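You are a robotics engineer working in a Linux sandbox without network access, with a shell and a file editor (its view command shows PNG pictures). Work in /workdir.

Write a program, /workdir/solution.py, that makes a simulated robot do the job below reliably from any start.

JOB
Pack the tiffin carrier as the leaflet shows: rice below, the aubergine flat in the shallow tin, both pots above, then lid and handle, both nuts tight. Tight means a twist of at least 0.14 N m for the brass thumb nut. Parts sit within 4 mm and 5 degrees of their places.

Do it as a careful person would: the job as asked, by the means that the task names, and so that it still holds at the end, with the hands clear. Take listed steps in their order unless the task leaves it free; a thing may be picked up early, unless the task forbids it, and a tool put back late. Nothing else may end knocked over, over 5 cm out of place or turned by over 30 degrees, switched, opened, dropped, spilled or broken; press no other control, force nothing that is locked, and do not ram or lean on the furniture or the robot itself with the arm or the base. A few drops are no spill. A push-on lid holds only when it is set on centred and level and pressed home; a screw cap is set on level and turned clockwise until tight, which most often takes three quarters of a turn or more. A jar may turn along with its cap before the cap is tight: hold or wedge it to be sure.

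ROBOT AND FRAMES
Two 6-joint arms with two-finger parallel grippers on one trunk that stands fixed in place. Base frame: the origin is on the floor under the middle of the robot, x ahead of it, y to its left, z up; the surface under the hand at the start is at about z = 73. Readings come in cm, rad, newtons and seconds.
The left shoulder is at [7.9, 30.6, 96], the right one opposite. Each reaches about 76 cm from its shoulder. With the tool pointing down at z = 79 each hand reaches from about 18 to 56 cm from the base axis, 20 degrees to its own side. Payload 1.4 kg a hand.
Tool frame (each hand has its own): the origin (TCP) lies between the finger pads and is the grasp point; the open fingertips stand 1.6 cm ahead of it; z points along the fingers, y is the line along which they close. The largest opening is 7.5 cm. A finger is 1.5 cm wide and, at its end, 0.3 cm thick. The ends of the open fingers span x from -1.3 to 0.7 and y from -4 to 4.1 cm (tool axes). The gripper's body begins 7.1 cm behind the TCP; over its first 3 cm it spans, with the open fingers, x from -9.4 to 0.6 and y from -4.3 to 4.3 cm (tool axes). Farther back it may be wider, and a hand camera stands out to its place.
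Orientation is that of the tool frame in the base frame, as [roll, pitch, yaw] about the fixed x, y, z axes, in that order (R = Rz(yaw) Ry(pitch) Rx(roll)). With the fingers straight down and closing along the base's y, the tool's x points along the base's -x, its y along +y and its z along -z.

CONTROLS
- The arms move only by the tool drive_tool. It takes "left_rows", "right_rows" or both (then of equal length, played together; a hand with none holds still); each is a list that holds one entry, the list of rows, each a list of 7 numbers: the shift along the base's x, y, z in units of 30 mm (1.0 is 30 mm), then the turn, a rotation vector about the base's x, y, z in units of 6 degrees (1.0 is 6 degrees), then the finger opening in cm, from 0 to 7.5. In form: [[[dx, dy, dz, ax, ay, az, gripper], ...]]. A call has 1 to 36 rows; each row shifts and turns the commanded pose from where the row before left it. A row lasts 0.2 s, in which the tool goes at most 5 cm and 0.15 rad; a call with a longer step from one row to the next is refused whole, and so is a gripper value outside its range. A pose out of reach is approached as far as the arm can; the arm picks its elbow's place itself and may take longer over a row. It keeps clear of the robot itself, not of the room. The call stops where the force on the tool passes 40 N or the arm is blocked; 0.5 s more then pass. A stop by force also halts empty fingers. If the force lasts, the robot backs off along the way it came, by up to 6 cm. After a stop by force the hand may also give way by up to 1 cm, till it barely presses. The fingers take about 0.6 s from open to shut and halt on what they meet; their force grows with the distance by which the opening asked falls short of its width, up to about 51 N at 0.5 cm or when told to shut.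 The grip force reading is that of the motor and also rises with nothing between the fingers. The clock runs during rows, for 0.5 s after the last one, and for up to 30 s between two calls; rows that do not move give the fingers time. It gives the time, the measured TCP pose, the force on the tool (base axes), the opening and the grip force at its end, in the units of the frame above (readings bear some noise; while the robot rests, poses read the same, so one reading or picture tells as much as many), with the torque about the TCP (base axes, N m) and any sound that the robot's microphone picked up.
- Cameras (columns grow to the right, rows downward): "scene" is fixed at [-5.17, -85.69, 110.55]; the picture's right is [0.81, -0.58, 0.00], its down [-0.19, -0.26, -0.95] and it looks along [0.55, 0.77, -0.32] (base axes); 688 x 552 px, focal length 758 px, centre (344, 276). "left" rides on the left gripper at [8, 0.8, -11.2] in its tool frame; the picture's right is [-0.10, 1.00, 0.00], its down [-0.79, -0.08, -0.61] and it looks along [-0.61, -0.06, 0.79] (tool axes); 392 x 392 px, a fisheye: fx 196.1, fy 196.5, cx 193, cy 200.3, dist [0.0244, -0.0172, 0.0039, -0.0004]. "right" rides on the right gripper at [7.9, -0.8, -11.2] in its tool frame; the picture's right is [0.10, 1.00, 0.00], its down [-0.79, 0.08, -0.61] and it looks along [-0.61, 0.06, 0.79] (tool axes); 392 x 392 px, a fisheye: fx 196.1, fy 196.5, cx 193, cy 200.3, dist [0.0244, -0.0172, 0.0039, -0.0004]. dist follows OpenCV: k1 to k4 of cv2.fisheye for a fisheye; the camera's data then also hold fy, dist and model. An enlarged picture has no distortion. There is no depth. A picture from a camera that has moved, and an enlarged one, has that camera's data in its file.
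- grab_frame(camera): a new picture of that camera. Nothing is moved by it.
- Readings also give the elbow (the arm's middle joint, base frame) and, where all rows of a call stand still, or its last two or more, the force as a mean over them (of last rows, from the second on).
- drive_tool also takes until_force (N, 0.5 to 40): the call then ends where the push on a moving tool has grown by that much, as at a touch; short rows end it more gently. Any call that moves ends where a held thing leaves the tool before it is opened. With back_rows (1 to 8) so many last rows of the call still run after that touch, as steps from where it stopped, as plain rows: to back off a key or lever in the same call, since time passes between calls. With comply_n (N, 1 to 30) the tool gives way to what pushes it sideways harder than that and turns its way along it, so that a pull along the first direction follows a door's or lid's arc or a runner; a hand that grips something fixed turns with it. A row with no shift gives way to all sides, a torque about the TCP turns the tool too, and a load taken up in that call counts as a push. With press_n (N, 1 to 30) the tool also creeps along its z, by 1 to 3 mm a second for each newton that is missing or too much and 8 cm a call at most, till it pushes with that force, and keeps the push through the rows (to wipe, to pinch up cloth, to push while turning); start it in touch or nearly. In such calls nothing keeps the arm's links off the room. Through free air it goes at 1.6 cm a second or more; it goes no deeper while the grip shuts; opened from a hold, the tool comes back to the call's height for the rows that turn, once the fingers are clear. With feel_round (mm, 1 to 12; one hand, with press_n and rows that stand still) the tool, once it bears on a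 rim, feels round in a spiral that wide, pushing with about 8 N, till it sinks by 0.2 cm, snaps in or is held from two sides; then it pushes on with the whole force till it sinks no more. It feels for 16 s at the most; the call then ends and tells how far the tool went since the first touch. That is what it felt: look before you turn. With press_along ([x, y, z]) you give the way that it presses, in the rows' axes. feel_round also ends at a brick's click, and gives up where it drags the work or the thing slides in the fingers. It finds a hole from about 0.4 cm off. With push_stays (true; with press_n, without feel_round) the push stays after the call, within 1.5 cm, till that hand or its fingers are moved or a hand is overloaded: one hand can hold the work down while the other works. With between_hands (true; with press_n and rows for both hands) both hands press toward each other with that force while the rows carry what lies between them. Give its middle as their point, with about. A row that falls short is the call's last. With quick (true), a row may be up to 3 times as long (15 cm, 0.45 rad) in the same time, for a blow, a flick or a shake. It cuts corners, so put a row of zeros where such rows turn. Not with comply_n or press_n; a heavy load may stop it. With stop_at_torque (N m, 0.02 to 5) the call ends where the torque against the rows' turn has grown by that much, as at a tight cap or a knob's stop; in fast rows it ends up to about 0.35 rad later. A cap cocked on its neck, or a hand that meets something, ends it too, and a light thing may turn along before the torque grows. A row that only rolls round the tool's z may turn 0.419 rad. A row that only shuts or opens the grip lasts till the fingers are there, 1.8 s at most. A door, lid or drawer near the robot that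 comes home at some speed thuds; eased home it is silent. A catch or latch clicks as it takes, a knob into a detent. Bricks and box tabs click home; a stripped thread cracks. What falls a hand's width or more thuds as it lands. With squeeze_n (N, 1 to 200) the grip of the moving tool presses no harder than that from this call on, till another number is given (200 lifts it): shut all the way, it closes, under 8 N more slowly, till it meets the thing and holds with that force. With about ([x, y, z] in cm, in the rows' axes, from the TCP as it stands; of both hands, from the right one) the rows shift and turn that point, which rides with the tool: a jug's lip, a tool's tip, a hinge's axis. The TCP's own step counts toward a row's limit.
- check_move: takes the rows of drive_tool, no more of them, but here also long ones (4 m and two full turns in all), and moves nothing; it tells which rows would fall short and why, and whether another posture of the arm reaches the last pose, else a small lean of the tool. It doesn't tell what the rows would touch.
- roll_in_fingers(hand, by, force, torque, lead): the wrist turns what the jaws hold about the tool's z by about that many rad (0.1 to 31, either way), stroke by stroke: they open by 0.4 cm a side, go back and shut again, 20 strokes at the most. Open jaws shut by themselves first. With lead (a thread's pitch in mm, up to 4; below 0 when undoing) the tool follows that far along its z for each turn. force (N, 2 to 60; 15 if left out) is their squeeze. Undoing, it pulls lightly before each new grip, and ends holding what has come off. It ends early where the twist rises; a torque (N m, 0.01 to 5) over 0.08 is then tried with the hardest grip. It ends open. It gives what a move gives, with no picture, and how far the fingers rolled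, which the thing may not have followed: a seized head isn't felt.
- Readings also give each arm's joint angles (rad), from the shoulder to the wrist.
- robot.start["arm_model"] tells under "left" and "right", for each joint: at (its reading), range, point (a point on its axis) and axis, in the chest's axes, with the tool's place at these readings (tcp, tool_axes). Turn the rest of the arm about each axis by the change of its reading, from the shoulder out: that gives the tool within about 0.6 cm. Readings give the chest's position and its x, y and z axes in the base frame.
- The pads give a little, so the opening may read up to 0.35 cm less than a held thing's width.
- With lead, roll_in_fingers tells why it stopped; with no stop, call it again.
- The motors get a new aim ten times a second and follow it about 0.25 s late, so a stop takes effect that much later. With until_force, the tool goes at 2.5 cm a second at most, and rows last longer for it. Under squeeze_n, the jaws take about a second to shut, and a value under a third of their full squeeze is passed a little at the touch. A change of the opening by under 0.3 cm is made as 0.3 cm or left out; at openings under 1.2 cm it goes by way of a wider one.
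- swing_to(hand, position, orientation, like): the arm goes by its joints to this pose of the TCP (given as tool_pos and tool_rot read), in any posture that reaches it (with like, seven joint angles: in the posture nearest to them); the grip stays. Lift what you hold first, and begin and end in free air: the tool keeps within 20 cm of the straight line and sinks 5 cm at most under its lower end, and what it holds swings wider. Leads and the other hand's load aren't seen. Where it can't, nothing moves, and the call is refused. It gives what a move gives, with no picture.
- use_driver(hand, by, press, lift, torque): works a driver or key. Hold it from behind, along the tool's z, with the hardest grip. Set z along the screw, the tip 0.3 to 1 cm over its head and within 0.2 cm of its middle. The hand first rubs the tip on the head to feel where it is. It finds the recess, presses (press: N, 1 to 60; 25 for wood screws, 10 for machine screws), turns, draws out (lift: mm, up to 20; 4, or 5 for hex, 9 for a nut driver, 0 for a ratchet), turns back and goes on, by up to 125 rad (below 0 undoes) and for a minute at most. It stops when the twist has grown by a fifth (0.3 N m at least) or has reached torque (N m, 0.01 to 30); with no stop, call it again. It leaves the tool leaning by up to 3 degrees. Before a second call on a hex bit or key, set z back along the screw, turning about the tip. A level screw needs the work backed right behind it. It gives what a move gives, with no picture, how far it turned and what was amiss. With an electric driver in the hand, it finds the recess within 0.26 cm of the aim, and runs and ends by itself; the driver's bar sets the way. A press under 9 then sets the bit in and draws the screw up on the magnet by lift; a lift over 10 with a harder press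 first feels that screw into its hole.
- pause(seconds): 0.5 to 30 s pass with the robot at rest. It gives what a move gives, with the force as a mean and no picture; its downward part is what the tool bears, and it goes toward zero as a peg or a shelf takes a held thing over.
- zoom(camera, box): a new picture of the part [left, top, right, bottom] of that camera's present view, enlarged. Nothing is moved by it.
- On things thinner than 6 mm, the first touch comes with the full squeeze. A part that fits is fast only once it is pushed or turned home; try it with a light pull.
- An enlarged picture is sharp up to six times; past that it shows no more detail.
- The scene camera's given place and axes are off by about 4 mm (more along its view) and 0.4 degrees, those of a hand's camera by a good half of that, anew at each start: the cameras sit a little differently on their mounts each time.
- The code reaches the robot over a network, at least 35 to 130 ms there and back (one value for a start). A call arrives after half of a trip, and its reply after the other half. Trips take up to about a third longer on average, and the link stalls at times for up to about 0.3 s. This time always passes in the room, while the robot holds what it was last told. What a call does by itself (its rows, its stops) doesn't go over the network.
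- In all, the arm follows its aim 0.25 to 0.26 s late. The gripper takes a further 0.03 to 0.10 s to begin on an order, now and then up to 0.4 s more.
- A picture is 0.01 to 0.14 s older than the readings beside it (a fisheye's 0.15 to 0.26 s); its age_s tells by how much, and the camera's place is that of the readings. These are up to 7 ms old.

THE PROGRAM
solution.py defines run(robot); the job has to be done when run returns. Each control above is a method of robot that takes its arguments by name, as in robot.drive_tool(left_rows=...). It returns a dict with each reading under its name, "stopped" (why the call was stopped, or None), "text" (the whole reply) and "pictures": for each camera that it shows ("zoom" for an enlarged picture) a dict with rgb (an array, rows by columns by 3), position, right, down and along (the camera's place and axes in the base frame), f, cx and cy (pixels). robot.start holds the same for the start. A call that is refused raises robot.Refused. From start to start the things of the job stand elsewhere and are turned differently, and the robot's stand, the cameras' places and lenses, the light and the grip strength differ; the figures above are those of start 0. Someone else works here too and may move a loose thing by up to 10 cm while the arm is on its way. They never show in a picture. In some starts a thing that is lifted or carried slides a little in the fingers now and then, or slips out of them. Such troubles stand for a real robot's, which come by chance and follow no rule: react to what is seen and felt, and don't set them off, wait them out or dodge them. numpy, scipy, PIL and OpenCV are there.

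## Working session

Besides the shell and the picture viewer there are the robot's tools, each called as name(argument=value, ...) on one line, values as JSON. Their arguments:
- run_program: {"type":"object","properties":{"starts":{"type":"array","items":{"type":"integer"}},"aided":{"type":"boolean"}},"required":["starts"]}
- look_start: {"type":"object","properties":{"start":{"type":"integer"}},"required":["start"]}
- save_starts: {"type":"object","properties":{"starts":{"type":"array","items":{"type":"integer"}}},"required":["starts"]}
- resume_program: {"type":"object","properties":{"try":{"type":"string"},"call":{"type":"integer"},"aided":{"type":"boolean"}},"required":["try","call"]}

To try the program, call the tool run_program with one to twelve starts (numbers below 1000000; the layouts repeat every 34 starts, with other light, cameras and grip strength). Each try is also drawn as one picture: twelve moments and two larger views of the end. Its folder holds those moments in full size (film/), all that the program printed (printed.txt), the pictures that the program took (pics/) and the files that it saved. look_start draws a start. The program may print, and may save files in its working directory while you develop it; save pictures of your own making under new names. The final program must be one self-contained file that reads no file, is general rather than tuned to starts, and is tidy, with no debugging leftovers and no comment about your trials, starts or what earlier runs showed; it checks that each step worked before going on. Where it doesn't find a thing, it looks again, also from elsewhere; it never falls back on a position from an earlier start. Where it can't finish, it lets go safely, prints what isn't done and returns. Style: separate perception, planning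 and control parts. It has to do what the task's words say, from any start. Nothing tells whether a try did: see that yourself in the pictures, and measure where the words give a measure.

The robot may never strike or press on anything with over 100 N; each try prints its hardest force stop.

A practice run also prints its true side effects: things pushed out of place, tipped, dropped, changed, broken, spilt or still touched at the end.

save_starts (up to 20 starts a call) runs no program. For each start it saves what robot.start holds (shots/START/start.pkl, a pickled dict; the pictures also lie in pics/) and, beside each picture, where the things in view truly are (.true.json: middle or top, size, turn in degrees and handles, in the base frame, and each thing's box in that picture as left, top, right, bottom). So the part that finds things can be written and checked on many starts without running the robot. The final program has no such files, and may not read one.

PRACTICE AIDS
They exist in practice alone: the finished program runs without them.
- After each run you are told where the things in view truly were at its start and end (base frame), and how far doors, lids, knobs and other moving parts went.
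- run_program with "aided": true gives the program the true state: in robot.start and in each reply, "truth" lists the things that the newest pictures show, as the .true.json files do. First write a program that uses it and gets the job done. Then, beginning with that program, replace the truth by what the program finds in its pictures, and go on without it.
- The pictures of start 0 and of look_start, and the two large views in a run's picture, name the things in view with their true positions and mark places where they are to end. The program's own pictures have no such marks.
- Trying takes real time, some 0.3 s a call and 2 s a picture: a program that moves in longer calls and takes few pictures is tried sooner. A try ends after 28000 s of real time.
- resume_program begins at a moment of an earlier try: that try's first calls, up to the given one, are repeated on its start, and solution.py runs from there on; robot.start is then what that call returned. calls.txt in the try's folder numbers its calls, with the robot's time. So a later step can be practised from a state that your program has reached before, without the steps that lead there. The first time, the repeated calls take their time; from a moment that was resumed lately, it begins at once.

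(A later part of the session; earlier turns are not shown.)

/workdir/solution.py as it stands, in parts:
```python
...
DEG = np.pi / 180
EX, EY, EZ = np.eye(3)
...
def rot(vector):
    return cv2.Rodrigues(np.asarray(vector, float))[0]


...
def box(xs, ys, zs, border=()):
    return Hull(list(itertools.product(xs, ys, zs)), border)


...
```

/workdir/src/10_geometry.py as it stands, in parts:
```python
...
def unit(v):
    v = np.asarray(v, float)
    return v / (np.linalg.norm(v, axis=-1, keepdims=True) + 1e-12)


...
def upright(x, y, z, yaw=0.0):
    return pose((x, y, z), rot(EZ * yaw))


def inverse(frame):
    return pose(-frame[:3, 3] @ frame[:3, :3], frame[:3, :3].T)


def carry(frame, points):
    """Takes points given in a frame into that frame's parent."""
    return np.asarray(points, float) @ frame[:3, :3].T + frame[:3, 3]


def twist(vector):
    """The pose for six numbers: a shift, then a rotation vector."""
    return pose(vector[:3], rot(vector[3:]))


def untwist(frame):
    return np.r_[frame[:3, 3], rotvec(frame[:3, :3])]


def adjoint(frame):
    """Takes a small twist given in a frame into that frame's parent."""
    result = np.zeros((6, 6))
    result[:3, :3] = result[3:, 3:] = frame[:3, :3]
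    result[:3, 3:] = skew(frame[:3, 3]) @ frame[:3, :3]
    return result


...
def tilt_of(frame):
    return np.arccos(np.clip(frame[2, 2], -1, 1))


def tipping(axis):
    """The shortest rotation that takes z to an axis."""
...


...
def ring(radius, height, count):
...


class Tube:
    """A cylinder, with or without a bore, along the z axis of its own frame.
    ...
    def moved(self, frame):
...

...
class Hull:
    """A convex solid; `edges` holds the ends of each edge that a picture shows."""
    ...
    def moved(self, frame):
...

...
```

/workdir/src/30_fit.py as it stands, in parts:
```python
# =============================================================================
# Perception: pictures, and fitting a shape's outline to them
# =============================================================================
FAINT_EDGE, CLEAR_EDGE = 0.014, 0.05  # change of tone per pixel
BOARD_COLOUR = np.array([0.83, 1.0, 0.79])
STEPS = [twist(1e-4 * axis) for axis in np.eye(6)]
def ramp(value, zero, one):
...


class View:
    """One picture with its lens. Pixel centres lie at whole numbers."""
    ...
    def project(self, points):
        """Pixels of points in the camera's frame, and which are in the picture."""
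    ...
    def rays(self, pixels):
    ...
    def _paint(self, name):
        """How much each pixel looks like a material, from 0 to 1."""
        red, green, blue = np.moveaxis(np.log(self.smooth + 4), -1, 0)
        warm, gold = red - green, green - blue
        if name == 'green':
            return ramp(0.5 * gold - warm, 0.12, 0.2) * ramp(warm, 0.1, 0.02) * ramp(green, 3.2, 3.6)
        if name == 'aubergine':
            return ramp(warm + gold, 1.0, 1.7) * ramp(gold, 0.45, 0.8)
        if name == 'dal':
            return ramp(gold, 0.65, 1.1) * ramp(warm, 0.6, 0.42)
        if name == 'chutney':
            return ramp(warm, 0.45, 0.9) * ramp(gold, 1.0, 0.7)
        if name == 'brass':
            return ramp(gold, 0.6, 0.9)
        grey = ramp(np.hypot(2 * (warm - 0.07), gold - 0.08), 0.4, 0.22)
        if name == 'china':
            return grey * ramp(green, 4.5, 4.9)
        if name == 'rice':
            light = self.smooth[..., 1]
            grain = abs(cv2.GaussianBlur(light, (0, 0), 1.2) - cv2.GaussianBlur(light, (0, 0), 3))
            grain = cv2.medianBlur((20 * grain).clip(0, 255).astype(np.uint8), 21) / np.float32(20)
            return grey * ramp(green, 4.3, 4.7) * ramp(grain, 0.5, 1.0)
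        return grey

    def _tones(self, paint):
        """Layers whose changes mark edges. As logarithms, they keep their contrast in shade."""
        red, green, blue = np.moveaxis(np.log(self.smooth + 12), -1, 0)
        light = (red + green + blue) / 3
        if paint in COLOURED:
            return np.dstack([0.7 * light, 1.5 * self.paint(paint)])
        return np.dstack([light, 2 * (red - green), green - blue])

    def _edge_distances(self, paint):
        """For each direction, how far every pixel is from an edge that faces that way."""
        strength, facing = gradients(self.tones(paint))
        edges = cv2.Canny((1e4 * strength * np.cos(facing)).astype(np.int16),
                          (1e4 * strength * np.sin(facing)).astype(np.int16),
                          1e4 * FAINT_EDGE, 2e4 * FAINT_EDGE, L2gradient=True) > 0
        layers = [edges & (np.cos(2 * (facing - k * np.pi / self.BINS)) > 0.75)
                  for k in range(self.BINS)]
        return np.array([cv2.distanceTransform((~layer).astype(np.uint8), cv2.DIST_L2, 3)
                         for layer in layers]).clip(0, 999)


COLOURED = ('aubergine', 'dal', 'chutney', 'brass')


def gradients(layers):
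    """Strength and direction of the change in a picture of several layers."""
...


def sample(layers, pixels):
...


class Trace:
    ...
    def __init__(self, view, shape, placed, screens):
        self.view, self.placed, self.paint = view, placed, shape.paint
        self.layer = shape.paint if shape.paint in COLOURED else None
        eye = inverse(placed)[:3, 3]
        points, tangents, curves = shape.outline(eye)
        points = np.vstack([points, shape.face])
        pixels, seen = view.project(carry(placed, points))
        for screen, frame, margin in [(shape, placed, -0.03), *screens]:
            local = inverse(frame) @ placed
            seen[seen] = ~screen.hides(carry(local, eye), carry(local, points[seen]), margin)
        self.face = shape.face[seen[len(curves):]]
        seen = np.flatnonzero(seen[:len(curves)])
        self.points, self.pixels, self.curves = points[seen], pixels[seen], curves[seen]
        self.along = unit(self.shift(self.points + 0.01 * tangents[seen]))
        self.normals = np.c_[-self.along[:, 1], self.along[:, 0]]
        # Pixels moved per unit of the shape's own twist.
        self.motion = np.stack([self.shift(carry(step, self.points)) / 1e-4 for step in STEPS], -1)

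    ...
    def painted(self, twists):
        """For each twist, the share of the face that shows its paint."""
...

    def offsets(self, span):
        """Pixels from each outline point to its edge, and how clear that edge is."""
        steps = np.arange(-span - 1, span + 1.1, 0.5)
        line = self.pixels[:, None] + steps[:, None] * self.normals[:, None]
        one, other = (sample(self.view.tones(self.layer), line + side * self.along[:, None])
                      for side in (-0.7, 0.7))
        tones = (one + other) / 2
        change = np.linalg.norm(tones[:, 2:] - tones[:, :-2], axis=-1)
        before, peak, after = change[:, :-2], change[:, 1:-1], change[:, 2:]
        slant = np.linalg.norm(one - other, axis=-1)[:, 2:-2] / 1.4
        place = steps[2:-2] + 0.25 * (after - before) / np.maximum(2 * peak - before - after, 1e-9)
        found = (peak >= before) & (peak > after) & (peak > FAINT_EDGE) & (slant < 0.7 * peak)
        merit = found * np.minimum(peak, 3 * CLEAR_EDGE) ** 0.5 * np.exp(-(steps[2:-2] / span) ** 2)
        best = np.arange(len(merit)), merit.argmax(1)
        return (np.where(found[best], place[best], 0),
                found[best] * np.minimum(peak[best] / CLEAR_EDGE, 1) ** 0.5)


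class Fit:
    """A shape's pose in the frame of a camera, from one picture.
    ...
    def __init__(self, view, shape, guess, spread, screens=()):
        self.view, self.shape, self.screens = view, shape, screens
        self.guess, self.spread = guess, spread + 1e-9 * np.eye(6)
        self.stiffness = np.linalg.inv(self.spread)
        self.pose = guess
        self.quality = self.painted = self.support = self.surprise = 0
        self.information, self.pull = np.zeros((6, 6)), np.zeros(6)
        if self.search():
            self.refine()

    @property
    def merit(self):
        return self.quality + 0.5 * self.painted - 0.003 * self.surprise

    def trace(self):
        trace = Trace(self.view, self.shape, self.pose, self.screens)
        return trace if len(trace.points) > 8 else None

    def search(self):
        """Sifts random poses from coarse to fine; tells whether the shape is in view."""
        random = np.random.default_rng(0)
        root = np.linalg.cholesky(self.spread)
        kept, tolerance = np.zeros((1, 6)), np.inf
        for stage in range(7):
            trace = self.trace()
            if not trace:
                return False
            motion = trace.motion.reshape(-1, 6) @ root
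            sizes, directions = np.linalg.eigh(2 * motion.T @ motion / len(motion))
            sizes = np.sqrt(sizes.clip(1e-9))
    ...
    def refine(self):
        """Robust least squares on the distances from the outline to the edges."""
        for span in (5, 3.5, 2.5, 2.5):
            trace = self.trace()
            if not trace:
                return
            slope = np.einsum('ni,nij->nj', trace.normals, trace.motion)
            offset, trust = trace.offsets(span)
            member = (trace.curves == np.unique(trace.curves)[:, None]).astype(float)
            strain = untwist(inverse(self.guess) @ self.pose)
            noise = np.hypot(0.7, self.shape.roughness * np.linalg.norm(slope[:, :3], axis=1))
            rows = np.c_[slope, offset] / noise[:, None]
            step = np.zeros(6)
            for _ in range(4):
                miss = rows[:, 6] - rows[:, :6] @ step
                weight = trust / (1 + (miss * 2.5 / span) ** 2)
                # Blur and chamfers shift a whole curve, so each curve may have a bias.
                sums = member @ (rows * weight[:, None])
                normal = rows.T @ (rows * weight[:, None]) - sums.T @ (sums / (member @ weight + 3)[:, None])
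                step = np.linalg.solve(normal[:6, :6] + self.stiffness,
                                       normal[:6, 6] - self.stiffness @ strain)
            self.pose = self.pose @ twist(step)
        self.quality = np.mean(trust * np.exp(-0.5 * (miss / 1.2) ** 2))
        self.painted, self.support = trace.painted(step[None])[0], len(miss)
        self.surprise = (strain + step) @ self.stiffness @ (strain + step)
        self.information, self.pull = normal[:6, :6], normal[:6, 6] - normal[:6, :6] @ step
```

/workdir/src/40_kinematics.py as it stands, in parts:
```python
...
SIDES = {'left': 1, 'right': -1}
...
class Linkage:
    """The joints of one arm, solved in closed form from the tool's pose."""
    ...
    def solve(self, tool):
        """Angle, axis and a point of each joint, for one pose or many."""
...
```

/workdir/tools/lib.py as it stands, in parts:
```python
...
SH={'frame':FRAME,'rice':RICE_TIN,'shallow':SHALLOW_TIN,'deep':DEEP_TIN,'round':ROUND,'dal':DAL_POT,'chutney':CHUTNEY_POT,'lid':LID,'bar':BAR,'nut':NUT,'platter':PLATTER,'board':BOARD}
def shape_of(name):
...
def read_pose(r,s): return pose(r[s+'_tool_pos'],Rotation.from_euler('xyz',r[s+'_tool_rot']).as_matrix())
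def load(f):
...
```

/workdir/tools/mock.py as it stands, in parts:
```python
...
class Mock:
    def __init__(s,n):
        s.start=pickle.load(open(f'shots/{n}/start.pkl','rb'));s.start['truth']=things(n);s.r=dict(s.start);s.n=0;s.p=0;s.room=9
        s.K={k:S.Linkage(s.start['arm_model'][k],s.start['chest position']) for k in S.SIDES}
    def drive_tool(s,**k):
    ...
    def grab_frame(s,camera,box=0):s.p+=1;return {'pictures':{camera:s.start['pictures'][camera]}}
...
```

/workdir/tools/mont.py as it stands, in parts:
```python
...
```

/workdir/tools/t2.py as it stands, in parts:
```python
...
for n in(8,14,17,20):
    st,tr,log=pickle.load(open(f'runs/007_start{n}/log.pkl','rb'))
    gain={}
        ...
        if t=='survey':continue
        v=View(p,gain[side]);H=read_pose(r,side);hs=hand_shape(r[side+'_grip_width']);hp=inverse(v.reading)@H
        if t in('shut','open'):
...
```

View /workdir/pics/m.jpg

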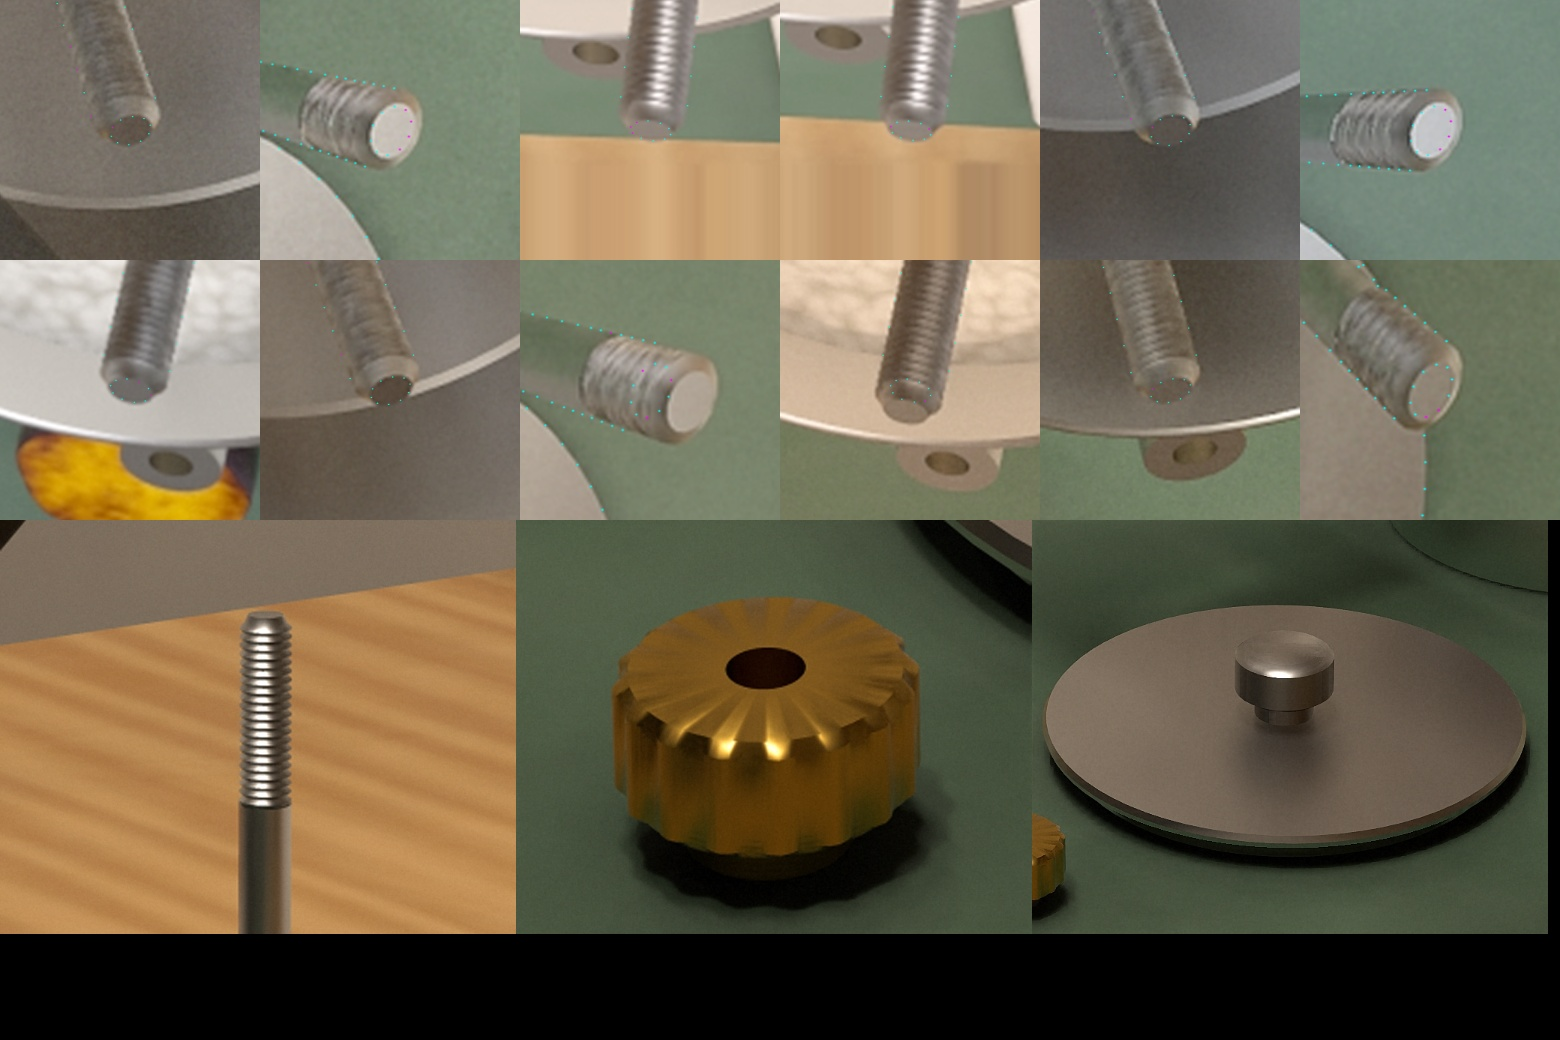

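```bash
cd /workdir; cat > src/20_shapes.py <<'E'
# =============================================================================
# Shapes: each stands on the origin of its own frame, with its axis along z
# =============================================================================

TABLE_Z = 73.0
BOARD_HALF, BOARD_HEIGHT = np.array([19.0, 39.0]), 1.2
BOARD_Z = TABLE_Z + BOARD_HEIGHT
ROD_X, ROD_HEIGHT, PLATE_HEIGHT = 7.4, 17.2, 0.4
TIN_RADIUS, TIN_BORE, TIN_FLOOR = 6.25, 6.0, 0.3
EAR_TOP, EAR_BOTTOM = 0.43, 1.43  # below a tin's rim
LID_PLUG, BAR_PLATE = 0.5, 0.3
ENDS = (1, -1)


class Shape:
    """The solids of a thing, and the points of its level face that show its paint.

    It looks the same after each of `symmetry` equal turns; 0 means any turn.
    """

    def __init__(self, solids, radius, height, paint=None, face=(), symmetry=2, roughness=0.015):
        self.solids, self.radius, self.height = solids, radius, height
        self.paint, self.face = paint, np.reshape(face, (-1, 3))
        self.symmetry, self.roughness = symmetry, roughness
        self.middle = EZ * height / 2
        self.extent = np.hypot(radius, height / 2)

    def distance(self, points):
        return np.min([solid.distance(points) for solid in self.solids], axis=0)

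    def hides(self, eye, points, margin):
        return np.any([solid.hides(eye, points, margin) for solid in self.solids], axis=0)

    def outline(self, eye):
        """Points, their tangents and the number of the curve that each lies on."""
        curves = [curve for solid in self.solids for curve in solid.outline(eye)]
        points, tangents = (np.vstack(part) for part in zip(*curves))
        return points, tangents, np.repeat(np.arange(len(curves)), [len(c[0]) for c in curves])

    def spread(self, across, up, tilt, turn):
        """The covariance of a pose that is unsure by so many cm and degrees."""
        return spread_of(across, up, tilt, turn if self.symmetry else 0.01)

    def joined(self, other, frame):
        """This shape with another one fixed to it."""
        covers = np.ptp(other.face, axis=0)[:2].min() > TIN_RADIUS
        return Shape(self.solids + [solid.moved(frame) for solid in other.solids], self.radius,
                     max(self.height, frame[2, 3] + other.height), self.paint,
                     carry(frame, other.face) if covers else self.face)


def spread_of(across, up, tilt, turn):
    return np.diag(np.square([across, across, up, tilt * DEG, tilt * DEG, turn * DEG]))


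def at_rod(end, height=0.0):
    return pose((end * ROD_X, 0, height))


def disc(radius, height):
    return np.vstack([ring(radius, height, 20), ring(0.6 * radius, height, 10)])


def strip(xs, ys, height):
    return np.array([(x, y, height) for x in xs for y in ys])


def slab(half, bottom, top):
    rim = [(x * half[0], y * half[1], top) for x, y in ((1, 1), (1, -1), (-1, -1), (-1, 1), (1, 1))]
    return box((-half[0], half[0]), (-half[1], half[1]), (bottom, top), rim)


def flat_shape(half, height, paint):
    spots = np.linspace(-0.85, 0.85, 8)
    return Shape([slab(half, 0, height)], np.hypot(*half), height, paint,
                 strip(half[0] * spots, half[1] * spots, height), roughness=0.05)


def rod_solids(end):
    return [Tube(0.3, PLATE_HEIGHT, 14.8, 'S', frame=at_rod(end)),
            Tube(0.3, 14.8, ROD_HEIGHT - 0.12, 'ST', frame=at_rod(end)),
            Tube(0.2, ROD_HEIGHT - 0.12, ROD_HEIGHT, 'T', frame=at_rod(end))]


def frame_shape():
    solids = [Tube(6.6, 0, PLATE_HEIGHT, 'T')]
    for end in ENDS:
        tab = [(end * x, y, PLATE_HEIGHT) for x, y in ((6.6, 1.2), (8.6, 1.2), (8.6, -1.2), (6.6, -1.2))]
        solids += [box((end * 6.3, end * 8.6), (-1.2, 1.2), (0, PLATE_HEIGHT + 0.04), tab),
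                   *rod_solids(end)]
    return Shape(solids, 8.7, ROD_HEIGHT, 'steel', disc(6.1, PLATE_HEIGHT))


def tin_shape(height, paint='empty', filled=TIN_FLOOR):
    solids = [Tube(TIN_RADIUS, 0, height - 0.03, 'Tt', TIN_BORE), Tube(5.96, 0, filled, 'T')]
    ear = (height - EAR_BOTTOM, height - EAR_TOP)
    for end in ENDS:
        solids += [Tube(0.95, *ear, 'Tt', 0.405, at_rod(end)),
                   box((end * 6.2, end * 6.7), (-0.5, 0.5), (ear[0], ear[1] + 0.05))]
    return Shape(solids, 8.4, height, paint, disc(5.6, height))


def pot_shape(paint):
    return Shape([Tube(2.8, 0, 3.37, 'TtBS', 2.62), Tube(2.6, 0, 2.0)], 2.8, 3.4,
                 paint, disc(2.25, 3.4), symmetry=0)


def bar_shape():
    across = pose(EZ * 4.2, rot(EY * np.pi / 2))
    solids = [slab((8.6, 1.2), 0, BAR_PLATE), Tube(0.75, -1.85, 1.85, 'STB', frame=across),
              Tube(0.3, -2.9, 2.9, frame=across)]
    for end in ENDS:
        solids += [Tube(0.45, BAR_PLATE - 0.01, BAR_PLATE, 'T', frame=at_rod(end)),
                   Tube(0.3, BAR_PLATE, 4.0, frame=pose(EX * end * 2.9))]
    return Shape(solids, 8.7, 4.95, 'steel',
                 strip((-8.2, -6.4, -4.6, 4.6, 6.4, 8.2), (-0.7, 0.7), BAR_PLATE))


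# A finger's cross-sections in the tool's frame: z, least x, greatest x, thickness.
FINGER = [(1.57, -0.65, 0.4, 0.22), (0.0, -1.9, 0.5, 0.48), (-1.4, -2.85, 0.55, 0.72),
          (-3.3, -4.0, 0.6, 1.52), (-4.8, -9.4, 0.6, 2.2), (-6.5, -9.4, 0.6, 2.5)]


@cache
def hand_shape(opening):
    """The gripper in the tool's frame."""
    solids = [box((-9.4, 0.6), (-4.5, 4.5), (-8.4, -6.5)), Tube(3.2, -27, -8.4, frame=pose(-4.4 * EX)),
              box((6.7, 10.0), (-2.2, 2.2), (-13.7, -12.0))]
    for end, pair in itertools.product(ENDS, zip(FINGER[:-1], FINGER[1:])):
        near, far = ([(x, end * (opening / 2 + y), z) for x, y in
                      ((back, 0), (back, 0.6 * thick), (front, thick), (front, 0))]
                     for z, back, front, thick in pair)
        edges = [(near[0], far[0]), (near[2], far[2])] if far[0][2] > -4 else []
        if pair[0] is FINGER[0]:
            edges.append((near[3], near[2]))
        solids.append(Hull(near + far, edges))
    shape = Shape(solids, 11.0, 30.0)
    shape.middle = -12 * EZ
    return shape


BOARD = flat_shape(BOARD_HALF, BOARD_HEIGHT, 'green')
PLATTER = flat_shape((11.75, 3.7), 0.6, 'china')
FRAME = frame_shape()
RICE_TIN, SHALLOW_TIN, DEEP_TIN = tin_shape(4.8, 'rice', 3.05), tin_shape(3.0), tin_shape(4.8)
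ROUND = Shape([Tube(2.38, 0, 1.7, 'TBS')], 2.45, 1.7, 'aubergine', disc(1.9, 1.7), 0, 0.06)
DAL_POT, CHUTNEY_POT = pot_shape('dal'), pot_shape('chutney')
LID = Shape([Tube(6.35, LID_PLUG, 0.72, 'T'), Tube(5.9, 0, LID_PLUG), Tube(0.75, 0.72, 1.55),
             Tube(1.3, 1.55, 2.43, 'TS'), Tube(0.6, 2.43, 2.7)], 6.35, 2.7,
            'steel', disc(5.9, 0.75), symmetry=0)
BAR = bar_shape()
NUT = Shape([Tube(1.25, 0.5, 1.48, 'TBS'), Tube(1.1, 1.48, 1.6, 't', 0.33), Tube(0.65, 0, 0.5, 'BS')],
            1.3, 1.6, 'brass', disc(1.0, 1.6), 0, 0.035)


E
python3 - <<'E'
s=open('/workdir/src/30_fit.py').read()
s=s.replace('''        if name == 'rice':''','''        if name == 'empty':
            return grey - self.paint('rice')
        if name == 'rice':''')
a=s.index('    def _tones');b=s.index('    def _edge_distances')
s=s[:a]+'''    def _tones(self, paint):
        """Layers whose changes mark edges. As logarithms, they keep their contrast in shade."""
        return blend(np.log(self.smooth + 12), paint and self.paint(paint))

    def profiles(self, paint, lines):
        """The tones along lines of pixels, each against the mean of its line."""
        colours = sample(self.smooth, lines) + 12
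        return blend(colours / colours.mean(1, keepdims=True), paint and sample(self.paint(paint), lines))

'''+s[b:]
s=s.replace('''COLOURED = ('aubergine', 'dal', 'chutney', 'brass')


''','''def blend(colours, paint):
    """Brightness with a paint's layer, or else with two hues."""
    red, green, blue = np.moveaxis(colours, -1, 0)
    light = (red + green + blue) / 3
    return np.dstack([light, 2 * (red - green), green - blue] if paint is None else [0.7 * light, 1.5 * paint])


''').replace("BOARD_COLOUR = ","COLOURED = ('aubergine', 'dal', 'chutney', 'brass')\nBOARD_COLOUR = ")
s=s.replace('''        one, other = (sample(self.view.tones(self.layer), line + side * self.along[:, None])
                      for side in (-0.7, 0.7))
''','''        lines = np.hstack([line + side * self.along[:, None] for side in (-0.7, 0.7)])
        one, other = np.hsplit(self.view.profiles(self.layer, lines), 2)
''')
s=s.replace('''        pixels, seen = view.project(carry(placed, points))
        for screen, frame, margin in [(shape, placed, -0.03), *screens]:
''','''        pixels, seen = view.project(carry(placed, points))
        facing = ~shape.hides(eye, points, -0.03)
        seen &= facing
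        for screen, frame, margin in screens:
''').replace('''        self.face = shape.face[seen[len(curves):]]
''','''        self.share, self.face = seen.sum() / max(facing.sum(), 1), shape.face[seen[len(curves):]]
''')
s=s.replace("self.quality = self.painted = self.support = self.surprise = 0","self.quality = self.painted = self.share = self.surprise = 0").replace("self.painted, self.support = trace.painted(step[None])[0], len(miss)","self.painted, self.share = trace.painted(step[None])[0], trace.share")
open('/workdir/src/30_fit.py','w').write(s)
E
cat > src/32_estimate.py <<'E'
# =============================================================================
# Perception: one Kalman filter for the arms' errors and the things' places
# =============================================================================

class Hand:
    """Where a hand truly is: its reading, put right by errors in each joint.

    A joint's error has a fixed offset, a sag under the arm's weight, a part
    that drifts with the posture and some play.
    """

    SIZES = np.r_[[2.5] * 6, [0.6] * 6, [0.2] * 6, [0.06] * 6] * DEG

    def __init__(self, side, linkage, slot):
        self.side, self.linkage, self.slot = side, linkage, slot
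        self.errors = np.zeros(len(self.SIZES))
        self.reading = self.pose = self.sensitivity = self.opening = None

    @property
    def shape(self):
        return hand_shape(round(self.opening, 2))

    def corrected(self, reading):
        """The true pose for a reading, and how it moves with each error."""
        _, axes, points = self.linkage.solve(reading)
        lever = (axes * np.cross(carry(reading, (-4, 0, -12)) - points, -EZ)).sum(1) / 30
        mix = np.hstack([np.eye(6), np.diag(lever), np.eye(6), np.eye(6)])
        result = np.eye(4)
        for axis, point, error in zip(axes, points, mix @ self.errors):
            turn = rot(axis * error)
            result = result @ pose(point - turn @ point, turn)
        return result @ reading, np.c_[np.cross(points, axes), axes].T @ mix

    def refresh(self):
        self.pose, self.sensitivity = self.corrected(self.reading)

    def reading_for(self, wanted):
        reading = wanted
        for _ in range(3):
            reading = reading @ inverse(self.corrected(reading)[0]) @ wanted
        return reading


class Body:
    """A thing or a camera; `local` is its pose in the frame of what carries it."""

    def __init__(self, name, shape, slot):
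        self.name, self.shape, self.slot = name, shape, slot
        self.local, self.parent, self.known = np.eye(4), None, False

    @property
    def pose(self):
        return self.local if self.parent is None else self.parent.pose @ self.local

    @property
    def centre(self):
        return carry(self.pose, self.shape.middle)


class Estimate:
    """All that is believed about hands, cameras and things, with its covariance."""

    def __init__(self):
        self.hands, self.bodies = [], []
        self.covariance = np.zeros((0, 0))
        self.board, self.platter = self.add('board', BOARD), self.add('platter', PLATTER)

    @property
    def things(self):
        return [body for body in self.bodies if body.shape and body.known]

    def extend(self, spread):
        old = len(self.covariance)
        self.covariance = np.pad(self.covariance, (0, len(spread)))
        self.covariance[old:, old:] = spread
        return slice(old, old + len(spread))

    def add_hand(self, side, linkage):
        self.hands.append(Hand(side, linkage, self.extend(np.diag(Hand.SIZES ** 2))))
        return self.hands[-1]

    def add(self, name, shape=None):
        self.bodies.append(Body(name, shape, self.extend(np.zeros((6, 6)))))
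        return self.bodies[-1]

    def sensitivity(self, item):
        """How an item's pose in the base frame moves with each unknown."""
        result = np.zeros((6, len(self.covariance)))
        while isinstance(item, Body):
            result[:, item.slot] = adjoint(item.pose)
            item = item.parent
        if item is not None:
            result[:, item.slot] = item.sensitivity
        return result

    def relation(self, item, other):
        return adjoint(inverse(item.pose)) @ (self.sensitivity(item) - self.sensitivity(other))

    def spread(self, item, other=None):
        """The covariance of an item's pose as seen from another."""
        relation = self.relation(item, other)
        return relation @ self.covariance @ relation.T

    def hand_moved(self, hand, reading, jolt=0.0):
        """Takes a new reading; what was known of drift and play fades with the way gone."""
        if hand.reading is not None:
            way = abs(hand.linkage.solve(reading)[0] - hand.linkage.solve(hand.reading)[0])
            way = way + 0.5 * way.max() + jolt
            keep = np.r_[np.ones(12), np.exp(-way / 1.5), np.exp(-way / 0.02)]
            hand.errors *= keep
            self.covariance[hand.slot] *= keep[:, None]
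            self.covariance[:, hand.slot] *= keep
            self.covariance[hand.slot, hand.slot] += np.diag((1 - keep ** 2) * Hand.SIZES ** 2)
        hand.reading = reading
        hand.refresh()

    def loosen(self, body, spread):
        """A body may have moved by about this much."""
        self.covariance[body.slot, body.slot] += spread

    def put(self, body, local, spread, parent=None):
        """Forgets where a body was."""
        body.local, body.parent, body.known = local, parent, True
        self.covariance[body.slot] = self.covariance[:, body.slot] = 0
        self.loosen(body, spread)

    def hand_over(self, body, parent):
        """A body is carried by another parent from now on."""
        change = np.eye(len(self.covariance))
        change[body.slot] = self.relation(body, parent)
        self.covariance = change @ self.covariance @ change.T
        body.local, body.parent = inverse(parent.pose) @ body.pose if parent else body.pose, parent

    def update(self, rows, values):
        """Takes in measurements of unit variance: rows @ unknowns = values."""
        shared = self.covariance @ rows.T
        gain = shared @ np.linalg.inv(rows @ shared + np.eye(len(rows)))
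        step = gain @ values
        self.covariance -= gain @ shared.T
        self.covariance = (self.covariance + self.covariance.T) / 2
        for hand in self.hands:
            hand.errors += step[hand.slot]
            hand.refresh()
        for body in self.bodies:
            body.local = body.local @ twist(step[body.slot])

    def absorb(self, camera, item, fit):
        """Takes in a fit of a thing or a hand to a camera's picture."""
        offset = untwist(inverse(item.pose) @ camera.pose @ fit.pose)
        sizes, directions = np.linalg.eigh(fit.information)
        sizes, directions = np.sqrt(sizes[sizes > 1e-3]), directions[:, sizes > 1e-3].T
        rows = sizes[:, None] * directions
        values = rows @ offset + directions @ fit.pull / sizes
        floor = spread_of(0.01, 0.01, 0.05, 0.05)
        whiten = np.linalg.inv(np.linalg.cholesky(np.eye(len(rows)) + rows @ floor @ rows.T))
        self.update(whiten @ rows @ self.relation(item, camera), whiten @ values)

    def floor(self, points):
        """The height of the table, board or platter under some points."""
        heights = np.full(len(points), TABLE_Z)
        for body in (self.board, self.platter):
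            if body.known:
                local = carry(inverse(body.pose), points) * (1, 1, 0) + body.shape.middle
                heights[body.shape.distance(local) < 0] = body.pose[2, 3] + body.shape.height
        return heights

    def screens(self, camera, shape, place, item=None):
        """What may hide parts of a shape at some place from a camera."""
        into = inverse(camera.pose)
        target = carry(into @ place, shape.middle)
        found = []
        for other in self.hands + self.things:
            frame = into @ other.pose
            middle = carry(frame, other.shape.middle)
            nearest = target * np.clip(middle @ target / (target @ target), 0, 1)
            if other not in (item, self.board) and \
                    np.linalg.norm(middle - nearest) < other.shape.extent + shape.extent:
                found.append((other.shape, frame, 0.1 if isinstance(other, Hand) else -0.03))
        return found


E
cat > src/34_eye.py <<'E'
# =============================================================================
# Perception: finding and following the things with a hand's camera
# =============================================================================

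CELL = 0.3  # cm per cell of a view from above


def from_above(view, camera, layers, xs, ys, height):
    """A picture's layers laid on a level plane, and which cells the picture shows."""
    grid = np.dstack([*np.meshgrid(xs, ys), np.full((len(ys), len(xs)), height)])
    pixels, shown = view.project(carry(inverse(camera), grid))
    return sample(layers, pixels), shown


def gathered(layer, points, weights):
    """For each cell, the weighted mean of a layer at some points around it."""
    cells = np.round(points[:, :2] / CELL).astype(int)
    half = abs(cells).max()
    kernel = np.zeros((2 * half + 1, 2 * half + 1), np.float32)
    np.add.at(kernel, (half + cells[:, 1], half + cells[:, 0]), weights / len(points))
    return cv2.filter2D(layer, -1, kernel, borderType=cv2.BORDER_CONSTANT)


def sightings(view, camera, shape, floor, xs, ys):
    """Places where a picture seems to show a shape upright, as (score, pose)."""
    level = shape.face[0, 2]
    layers = np.dstack([view.paint(shape.paint), view.tones(None)])
    layers, shown = from_above(view, camera, layers, xs, ys, floor + level)
    strength, facing = gradients(np.ascontiguousarray(layers[..., 1:]))
    strength = shown * ramp(strength, FAINT_EDGE, 2 * CLEAR_EDGE)
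    cosine, sine, paint = strength * np.cos(2 * facing), strength * np.sin(2 * facing), shown * layers[..., 0]
    points, tangents, _ = shape.outline(1000 * EZ)
    keep = abs(points[:, 2] - level) < 0.5
    across = np.arctan2(tangents[keep, 0], -tangents[keep, 1])
    yaws = np.arange(0, np.pi, 5 * DEG) if shape.symmetry else [0.0]
    scores = []
    for yaw in yaws:
        turn = rot(EZ * yaw).T
        scores.append(gathered(cosine, points[keep] @ turn, np.cos(2 * (across + yaw)))
                      + gathered(sine, points[keep] @ turn, np.sin(2 * (across + yaw)))
                      + (0.5 if shape.paint in COLOURED else 0.2) * gathered(paint, shape.face @ turn, 1.0))
    best, found = np.max(scores, axis=0), []
    for _ in range(6):
        row, column = np.unravel_index(best.argmax(), best.shape)
        if best[row, column] > 0.42:
            yaw = yaws[np.argmax([score[row, column] for score in scores])]
            found.append((best[row, column], upright(xs[column], ys[row], floor, yaw)))
        cv2.circle(best, (int(column), int(row)), int(max(shape.radius, 2.2) / CELL), 0, -1)
    return found


class Eye:
    """The camera of one hand. All that it sees goes into the estimate."""

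    def __init__(self, robot, estimate, hand):
        self.robot, self.estimate, self.hand = robot, estimate, hand
        self.gains = np.ones(3)
        self.view = View(robot.start['pictures'][hand.side])
        self.mount = inverse(hand.reading) @ self.view.reading
        self.camera = estimate.add('camera')
        estimate.put(self.camera, self.mount, spread_of(0.2, 0.2, 0.3, 0.3), hand)

    def develop(self, picture):
        view = View(picture, self.gains)
        self.estimate.hand_moved(self.hand, view.reading @ inverse(self.mount))
        return view

    def snap(self):
        side = self.hand.side
        self.view = self.develop(self.robot.grab_frame(camera=side)['pictures'][side])
        return self.view

    def close_up(self, centre, radius):
        """An enlarged picture of the ball about a point."""
        towards = carry(inverse(self.camera.pose), centre)
        rim = unit(carry(pose(towards, tipping(towards)), ring(radius, 0, 16)))
        wanted = rim[:, :2] / rim[:, 2:].clip(0.5)
        low, high = wanted.min(0), wanted.max(0)
        pixel, half = self.view.project(np.r_[(low + high) / 2, 1])[0], 30.0
        # The enlarged picture is flat, and spans the corners of the box that is asked for.
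        for _ in range(12):
            corners = self.view.rays(pixel + half * np.array(list(itertools.product(ENDS, ENDS))))
            corners = corners[:, :2] / corners[:, 2:].clip(0.2)
            scale = half / np.ptp(corners, axis=0).max()
            pixel = pixel + scale * (low + high - corners.min(0) - corners.max(0)) / 2
            half = max(33.0, (half + scale * (high - low).max()) / 2)
        half = min(half, self.view.size.min() / 2)
        pixel = pixel.clip(half, self.view.size - half)
        area = np.r_[pixel - half, pixel + half].round().astype(int).tolist()
        return self.develop(self.robot.zoom(camera=self.hand.side, box=area)['pictures']['zoom'])

    def fit(self, view, shape, place, spread, item=None):
        return Fit(view, shape, inverse(self.camera.pose) @ place, spread,
                   self.estimate.screens(self.camera, shape, place, item))

    def track(self, view, item):
        """Fits a thing or the hand where it is expected, and takes in a good fit."""
        fit = self.fit(view, item.shape, item.pose, self.estimate.spread(item, self.camera), item)
        if fit.good:
            self.estimate.absorb(self.camera, item, fit)
        return fit

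    def find_board(self):
        """Places the board on the green of the last picture."""
        xs, ys = np.arange(0.0, 100), np.arange(-80.0, 80)
        green, shown = from_above(self.view, self.camera.pose, self.view.paint('green'), xs, ys, BOARD_Z)
        cover = cv2.boxFilter(shown * (green - 0.3), -1, (2 * BOARD_HALF).astype(int).tolist())
        row, column = np.unravel_index(cover.argmax(), cover.shape)
        board = self.estimate.board
        self.estimate.put(board, upright(xs[column], ys[row], TABLE_Z), spread_of(2.5, 0.02, 0.02, 3))
        board.known = self.track(self.view, board).good

    def calibrate(self):
        """Learns the camera's colour cast from the board and its mount from the fingers."""
        green = self.view.smooth[self.view.paint('green') > 0.5]
        if len(green) > 2000:
            self.gains *= BOARD_COLOUR / np.median(green / green[:, 1:2], axis=0)
        self.track(self.view, self.hand)

    def recognise(self, view, shape, place, floor=None):
        """The best fit of a shape near a sighting, standing flat or leaning, and its spread."""
        face = carry(place, shape.face[0] * EZ)
        ray = face - self.camera.pose[:3, 3]
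        ray /= ray[2]
        tries, sure = [], False
        for height in [floor] if floor else np.unique(self.estimate.floor(face + disc(2.5, 0))):
            flat = pose(place[:3, 3] + ray * (height - place[2, 3]), place[:3, :3])
            under = self.estimate.floor(carry(flat, ring(0.4 * shape.radius, 0, 8)))
            if floor or under.max() == height:
                sure |= floor is not None or under.min() == height > TABLE_Z
                tries.append((self.fit(view, shape, flat, shape.spread(0.4, 0.15, 0.7, 3)), 0.05))
        if shape.paint in COLOURED and not (sure and max(fit.quality for fit, _ in tries) > 0.6):
            axes = [EZ, *ring(0.5, 0.87, 6), *(ring(1, 0, 8) if shape is NUT else ())]
            for turn in map(tipping, axes):
                leaning = pose(face - turn @ shape.middle * (1 if shape is NUT else 2), turn)
                spread = shape.spread(0.35, 0.35, 11, 0)
                spread[:3, :3] += 0.6 * np.outer(ray @ turn, ray @ turn)
                tries.append((self.fit(view, shape, leaning, spread), 0.0))
        return max(tries, key=lambda pair: pair[0].merit + pair[1], default=(None, 0))

    def discover(self, bodies, floor=None):
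        """Searches the last picture for those of some bodies whose places are not known."""
        estimate, camera = self.estimate, self.camera.pose
        xs, ys = (np.arange(middle - half - 14, middle + half + 14, CELL)
                  for middle, half in zip(estimate.board.pose[:2, 3], BOARD_HALF))
        ys = ys[abs(ys - camera[1, 3]) < 45]
        leads = [(score, shape, place) for shape in dict.fromkeys(body.shape for body in bodies)
                 for score, place in sightings(self.view, camera, shape, floor or BOARD_Z, xs, ys)]
        leads.sort(key=lambda lead: -lead[0] - 0.03 * lead[1].radius)

        def apart(shape, place, other, other_place):
            one, two = (carry(p, s.face[0] * EZ) - camera[:3, 3] for s, p in ((shape, place), (other, other_place)))
            return np.linalg.norm(np.cross(one, unit(two)))

        examined = []
        for _, shape, place in leads:
            taken = examined + [(b.shape, b.pose) for b in bodies if b.known and b.shape is not PLATTER]
            if all(body.known for body in bodies if body.shape is shape) or shape is not PLATTER and any(
                    apart(shape, place, *other) < abs(other[0].face[:, 1]).max() for other in taken):
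                continue
            rough = self.fit(self.view, shape, place, shape.spread(0.4, 0.6, 2, 3))
            if rough.share < 0.7 or rough.merit < (0.6 if shape.paint in COLOURED else 0.7):
                continue
            close = self.close_up(carry(place, shape.middle), shape.extent + 1.5)
            rivals = [self.recognise(close, rival, other_place, floor) for _, rival, other_place in leads
                      if apart(shape, place, rival, other_place) < 1.5 and rival.radius > 0.7 * shape.radius]
            fit, flat = max(rivals, key=lambda pair: pair[0].merit if pair[0] else 0)
            body = next((b for b in bodies if fit and b.shape is fit.shape and not b.known), None)
            if body and fit.convincing:
                examined.append((shape, place))
                spread = fit.shape.spread(1, 0.02, 0.05, 5) if flat else fit.spread
                estimate.put(body, self.camera.pose @ (fit.guess if flat else fit.pose), spread)
                estimate.absorb(self.camera, body, fit)


E
python3 - <<'E'
s=open('/workdir/src/30_fit.py').read()
s=s.replace('''    def trace(self):''','''    @property
    def good(self):
        """Enough to confirm a thing where it was expected."""
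        return (self.quality > 0.42 and self.surprise < 60
                and (self.painted > 0.5 or self.shape.paint not in COLOURED))

    @property
    def convincing(self):
        """Enough to name a thing that was not expected."""
        return self.good and self.painted > 0.6 and self.merit > 0.98

    def trace(self):''')
open('/workdir/src/30_fit.py','w').write(s)
E
cat > tools/t3.py <<'E'
# EKF replay on the 007 logs: survey (fisheye only), then tracking of the close looks
from lib import *
class Rb: pass
if len(sys.argv)>1: Hand.SIZES=np.repeat(list(map(float,sys.argv[1].split(','))),6)*DEG
for n in(8,14,17,20):
    st,tr,log=pickle.load(open(f'runs/007_start{n}/log.pkl','rb'));rb=Rb();rb.start=st
    E=Estimate();eyes={}
    for s in SIDES:
        h=E.add_hand(s,Linkage(st['arm_model'][s],st['chest position']));h.opening=7.5;E.hand_moved(h,read_pose(st,s));eyes[s]=Eye(rb,E,h)
    B=[E.platter]+[E.add(k,SH[k]) for k in 'frame rice shallow deep lid bar round round round dal chutney nut nut'.split()]
    for s,e in eyes.items(): e.calibrate()
    t0=time.time();nz=0;S=[]
    for s,t,r,p in sorted(log,key=lambda l:l[1]!='survey'):
        e=eyes[s];e.hand.opening=r[s+'_grip_width']
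        if t in('shut','open'):continue
        v=e.develop(p)
        if t=='survey':
            e.view=v
            def cu(c,r):
                global nz;nz+=1;return v
            e.close_up=cu
            if not E.board.known:e.find_board()
            for b in E.things:
                f=e.track(v,b)
                if b is E.board:print(f'B q{f.quality:.2f} s{f.surprise:.0f}',end='; ')
            e.calibrate();e.discover(B)
        else:
            if nz:
                print('\nzooms',nz,'t',round(time.time()-t0));nz=0
                for b in B:
                    if not b.known:print(b.name,'MISSING',end='; ');continue
                    T=min([x for x in tr if shape_of(x['name']) is b.shape],key=lambda x:np.linalg.norm(x['centre']-b.centre));d=b.centre-T['centre']
                    print(f"{b.name} {d[0]:.1f},{d[1]:.1f},{d[2]:.1f}"+(f" t{tilt_of(b.pose)/DEG:.0f}/{T['tilt']}" if T['tilt'] or tilt_of(b.pose)>.03 else ''),end='; ')
                print()
            for b in E.things:
                g=b.pose;c=e.camera.pose;f=e.track(v,b)
                if f.share>.5:
                    S.append(f.surprise)
                    if not f.good:print(f'[{t.split()[-1]}]{b.name} q{f.quality:.2f} s{f.surprise:.0f}',end='; ')
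    print('\nsurprise',np.percentile(S,[50,75,90]),len(S),[(h.errors[:12]/DEG).round(1) for h in E.hands])
E
timeout 500 python3 tools/t3.py
```

```text
B q0.70 s1; B q0.57 s10; B q0.76 s6; B q0.63 s8; B q0.81 s5; B q0.69 s7; B q0.61 s6; B q0.40 s1; B q0.44 s12; B q0.46 s4; 
zooms 22 t 33
platter -1.9,-1.1,0.0; frame -1.3,-0.0,-0.0; rice -2.1,-0.2,0.0; shallow MISSING; deep MISSING; lid 2.7,35.2,0.1; bar -0.7,-0.4,-0.0; round -0.7,-0.7,-1.5 t11/14; round -0.6,-0.9,-2.0; round -1.9,-0.2,-0.5 t5/0; dal MISSING; chutney -0.1,-0.8,-2.7 t5/0; nut -0.6,0.2,-1.5 t28/90; nut -0.6,1.0,-0.7 t90/0; 
[frame]frame q0.35 s19; [frame]lid q0.20 s5; [frame]chutney q0.36 s8; [frame]nut q0.41 s15; [frame]frame q0.28 s6; [tin]lid q0.41 s2; [tin]round q0.44 s2; [tin]lid q0.32 s21; [tin]round q0.36 s0; [tin]rice q0.24 s3; [tin]lid q0.28 s8; [tin]rice q0.28 s17; [round]platter q0.39 s2; [round]rice q0.39 s3; [round]lid q0.22 s4; [round]platter q0.23 s15; [round]rice q0.24 s8; [bar]rice q0.20 s2; [bar]lid q0.20 s4; [bar]bar q0.29 s44; [bar]lid q0.17 s8; [bar]bar q0.21 s21; [frame]frame q0.23 s8; [frame]rice q0.33 s47; [frame]lid q0.21 s0; [frame]bar q0.21 s2; [frame]round q0.36 s7; [frame]round q0.33 s5; [frame]frame q0.27 s8; [frame]rice q0.40 s49; [frame]lid q0.18 s18; [frame]round q0.35 s3; [frame]round q0.28 s5; [frame]frame q0.25 s4; [frame]round q0.29 s7; [frame]rice q0.13 s12; [frame]frame q0.30 s5; [frame]rice q0.35 s55; [frame]lid q0.21 s3; [frame]bar q0.21 s1; [frame]round q0.41 s7; [frame]round q0.47 s12; [frame]round q0.28 s3; [frame]frame q0.30 s6; [frame]rice q0.40 s45; [frame]lid q0.21 s6; [frame]round q0.40 s4; [frame]round q0.32 s6; [frame]frame q0.26 s4; [frame]round q0.28 s6; [frame]rice q0.13 s11; [lid]bar q0.38 s8; [lid]round q0.30 s0; [lid]chutney q0.20 s7; [tin]chutney q0.14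 s14; [pot]round q0.26 s3; [pot]chutney q0.18 s6; [pot]nut q0.39 s16; [pot]nut q0.33 s4; [pot]chutney q0.08 s11; [nut]round q0.23 s3; [nut]chutney q0.13 s2; [nut]nut q0.28 s26; [nut]nut q0.39 s1; [nut]round q0.32 s12; [nut]nut q0.31 s7; [nut]nut q0.10 s1; [nut]nut q0.24 s8; 
surprise [ 6.25 12.07 32.01] 95 [array([-1.3,  0.4,  1.1, -0.4, -1.3, -2.9,  0. , -0. ,  1.4,  0.1,  0. ,  0. ]), array([-0.9,  4.1, -0.4, -1.2, -1.5, -0.9,  0. ,  0. ,  2.1,  0. , -0.3, -0. ])]
B q0.81 s0; B q0.94 s3; B q0.88 s7; B q0.91 s8; B q0.86 s10; B q0.88 s3; B q0.94 s3; B q0.82 s5; B q0.72 s2; B q0.76 s3; 
zooms 21 t 35
platter 0.8,-0.1,-0.0; frame 0.6,-0.2,0.1; rice 0.7,-0.3,-0.0; shallow MISSING; deep 0.4,-0.3,-0.1; lid 1.3,35.0,0.1; bar 0.6,-0.2,0.0; round 0.9,0.1,-0.0 t21/22; round 0.9,-0.3,0.0; round 0.7,0.0,0.0; dal 0.3,-0.1,-0.0; chutney 0.4,-0.1,-0.4 t5/0; nut 0.7,-1.0,-0.3 t89/0; nut 0.7,-0.2,0.0 t111/0; 
[frame]lid q0.17 s2; [tin]lid q0.20 s12; [tin]lid q0.25 s11; [tin]lid q0.22 s1; [round]lid q0.29 s2; [frame]lid q0.30 s4; [frame]round q0.59 s6; [frame]round q0.35 s0; [frame]lid q0.24 s9; [frame]round q0.66 s2; [frame]round q0.41 s0; [pot]nut q0.39 s2; [pot]nut q0.22 s2; [nut]nut q0.32 s7; [nut]nut q0.34 s4; [nut]nut q0.40 s21; [nut]nut q0.13 s1; [pot]dal q0.41 s2; [pot]chutney q0.41 s2; [pot]nut q0.25 s4; [pot]nut q0.41 s5; [nut]nut q0.40 s6; [nut]nut q0.27 s1; 
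surprise [2.18 5.17 8.41] 81 [array([ 0.1, -0.2, -0.4, -0.5, -0.6, -2.4,  0. ,  0.1, -0.1,  0.4, -0.2,  0. ]), array([-0.6, -1.5,  0.8, -2.1, -1.8,  1.2,  0. ,  0.4,  0.2,  0.3,  0.1,  0. ])]
B q0.65 s0; B q0.82 s19; B q0.68 s6; B q0.55 s35; B q0.94 s7; B q0.61 s5; B q0.60 s4; B q0.76 s9; B q0.58 s21; B q0.89 s14; 
zooms 19 t 33
platter 0.1,-0.3,0.0; frame 0.5,-0.1,0.0; rice 0.2,-0.1,-0.0; shallow MISSING; deep 0.6,-0.3,-0.0; lid 5.6,41.2,0.1; bar 0.8,-0.6,-0.0; round 0.5,-0.5,-0.5; round 0.4,-0.4,-0.6; round 0.2,-0.2,-0.5; dal 2.8,-0.8,-2.4 t29/24; chutney 0.6,-0.4,0.5 t29/26; nut 0.4,0.1,0.7 t92/0; nut 0.5,-0.5,0.6 t41/41; 
[frame]bar q0.13 s1; [frame]dal q0.40 s53; [frame]chutney q0.71 s3; [frame]dal q0.20 s24; [tin]lid q0.24 s6; [tin]lid q0.19 s8; [tin]lid q0.21 s2; [round]lid q0.29 s2; [frame]lid q0.27 s2; [frame]bar q0.28 s13; [frame]round q0.44 s1; [frame]round q0.38 s3; [frame]platter q0.37 s1; [frame]lid q0.23 s1; [frame]round q0.50 s1; [frame]round q0.26 s1; [frame]frame q0.41 s8; [bar]round q0.50 s3; [lid]nut q0.35 s9; [nut]deep q0.23 s9; [nut]chutney q0.21 s10; [pot]dal q0.34 s38; [pot]dal q0.31 s22; [pot]dal q0.11 s5; [pot]nut q0.33 s7; 
surprise [ 6.43 14.2  28.83] 75 [array([-0.1, -1.7,  1. , -2.2, -0.7, -1. ,  0. ,  0.7, -0.8, -0. ,  0.1,  0. ]), array([-2.3, -0.7,  0.4, -1.2, -4.1,  0.9,  0. ,  0.3, -0.6,  0.6, -0.2,  0. ])]
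B q0.72 s0; B q0.83 s1; B q0.72 s7; B q0.69 s2; B q0.89 s5; B q0.50 s6; B q0.56 s35; B q0.40 s7; B q0.29 s17; B q0.12 s12; 
zooms 32 t 39
platter 29.0,-22.3,-1.2; frame 0.3,0.3,0.0; rice 0.1,0.4,-0.0; shallow MISSING; deep 3.9,-1.7,-0.0; lid 1.6,34.9,0.1; bar 0.2,0.2,0.0; round 1.7,-0.1,-1.8; round -0.0,0.4,-0.6 t0/17; round -0.0,0.4,-0.1 t34/34; dal 2.5,-4.1,-0.4 t2/0; chutney 1.2,-4.1,0.0; nut 22.8,62.9,-1.2; nut 0.3,-0.2,0.1 t90/0; 
[frame]deep q0.23 s12; [frame]dal q0.23 s8; [frame]deep q0.27 s12; [frame]dal q0.26 s4; [frame]deep q0.20 s3; [tin]deep q0.28 s90; [tin]lid q0.33 s4; [tin]lid q0.30 s0; [tin]lid q0.18 s1; [tin]round q0.17 s1; [round]round q0.37 s10; [round]round q0.31 s2; [round]lid q0.36 s12; [frame]platter q0.18 s4; [frame]frame q0.05 s4; [frame]rice q0.24 s16; [frame]lid q0.21 s18; [frame]bar q0.10 s0; [frame]round q0.04 s0; [frame]platter q0.28 s17; [frame]frame q0.07 s0; [bar]platter q0.31 s1; [bar]frame q0.12 s14; [bar]rice q0.37 s30; [bar]bar q0.28 s23; [bar]bar q0.31 s22; [lid]frame q0.12 s19; [lid]rice q0.29 s13; [lid]bar q0.17 s8; [lid]round q0.17 s0; [lid]chutney q0.15 s9; [lid]nut q0.12 s8; [tin]deep q0.16 s9; [tin]nut q0.03 s0; [tin]deep q0.15 s3; [nut]platter q0.28 s2; [nut]nut q0.22 s27; [nut]nut q0.19 s11; [pot]platter q0.26 s5; [pot]deep q0.23 s1; [pot]chutney q0.20 s23; [pot]chutney q0.13 s3; [nut]deep q0.28 s17; [nut]dal q0.23 s24; [nut]chutney q0.23 s13; [pot]dal q0.32 s10; [pot]chutney q0.25 s14; [pot]dal q0.23 s15; 
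surprise [ 5.07 12.83 22.02] 69 [array([ 0.3, -0.1, -0.2,  0.9, -0.7,  1.6,  0. ,  0.3, -0.4,  0.1,  0.1,  0. ]), array([-3.5,  0.3,  1.4, -4.2, -0.4, -2.8,  0. ,  0.6, -0.2,  0.2,  0.1, -0. ])]
```

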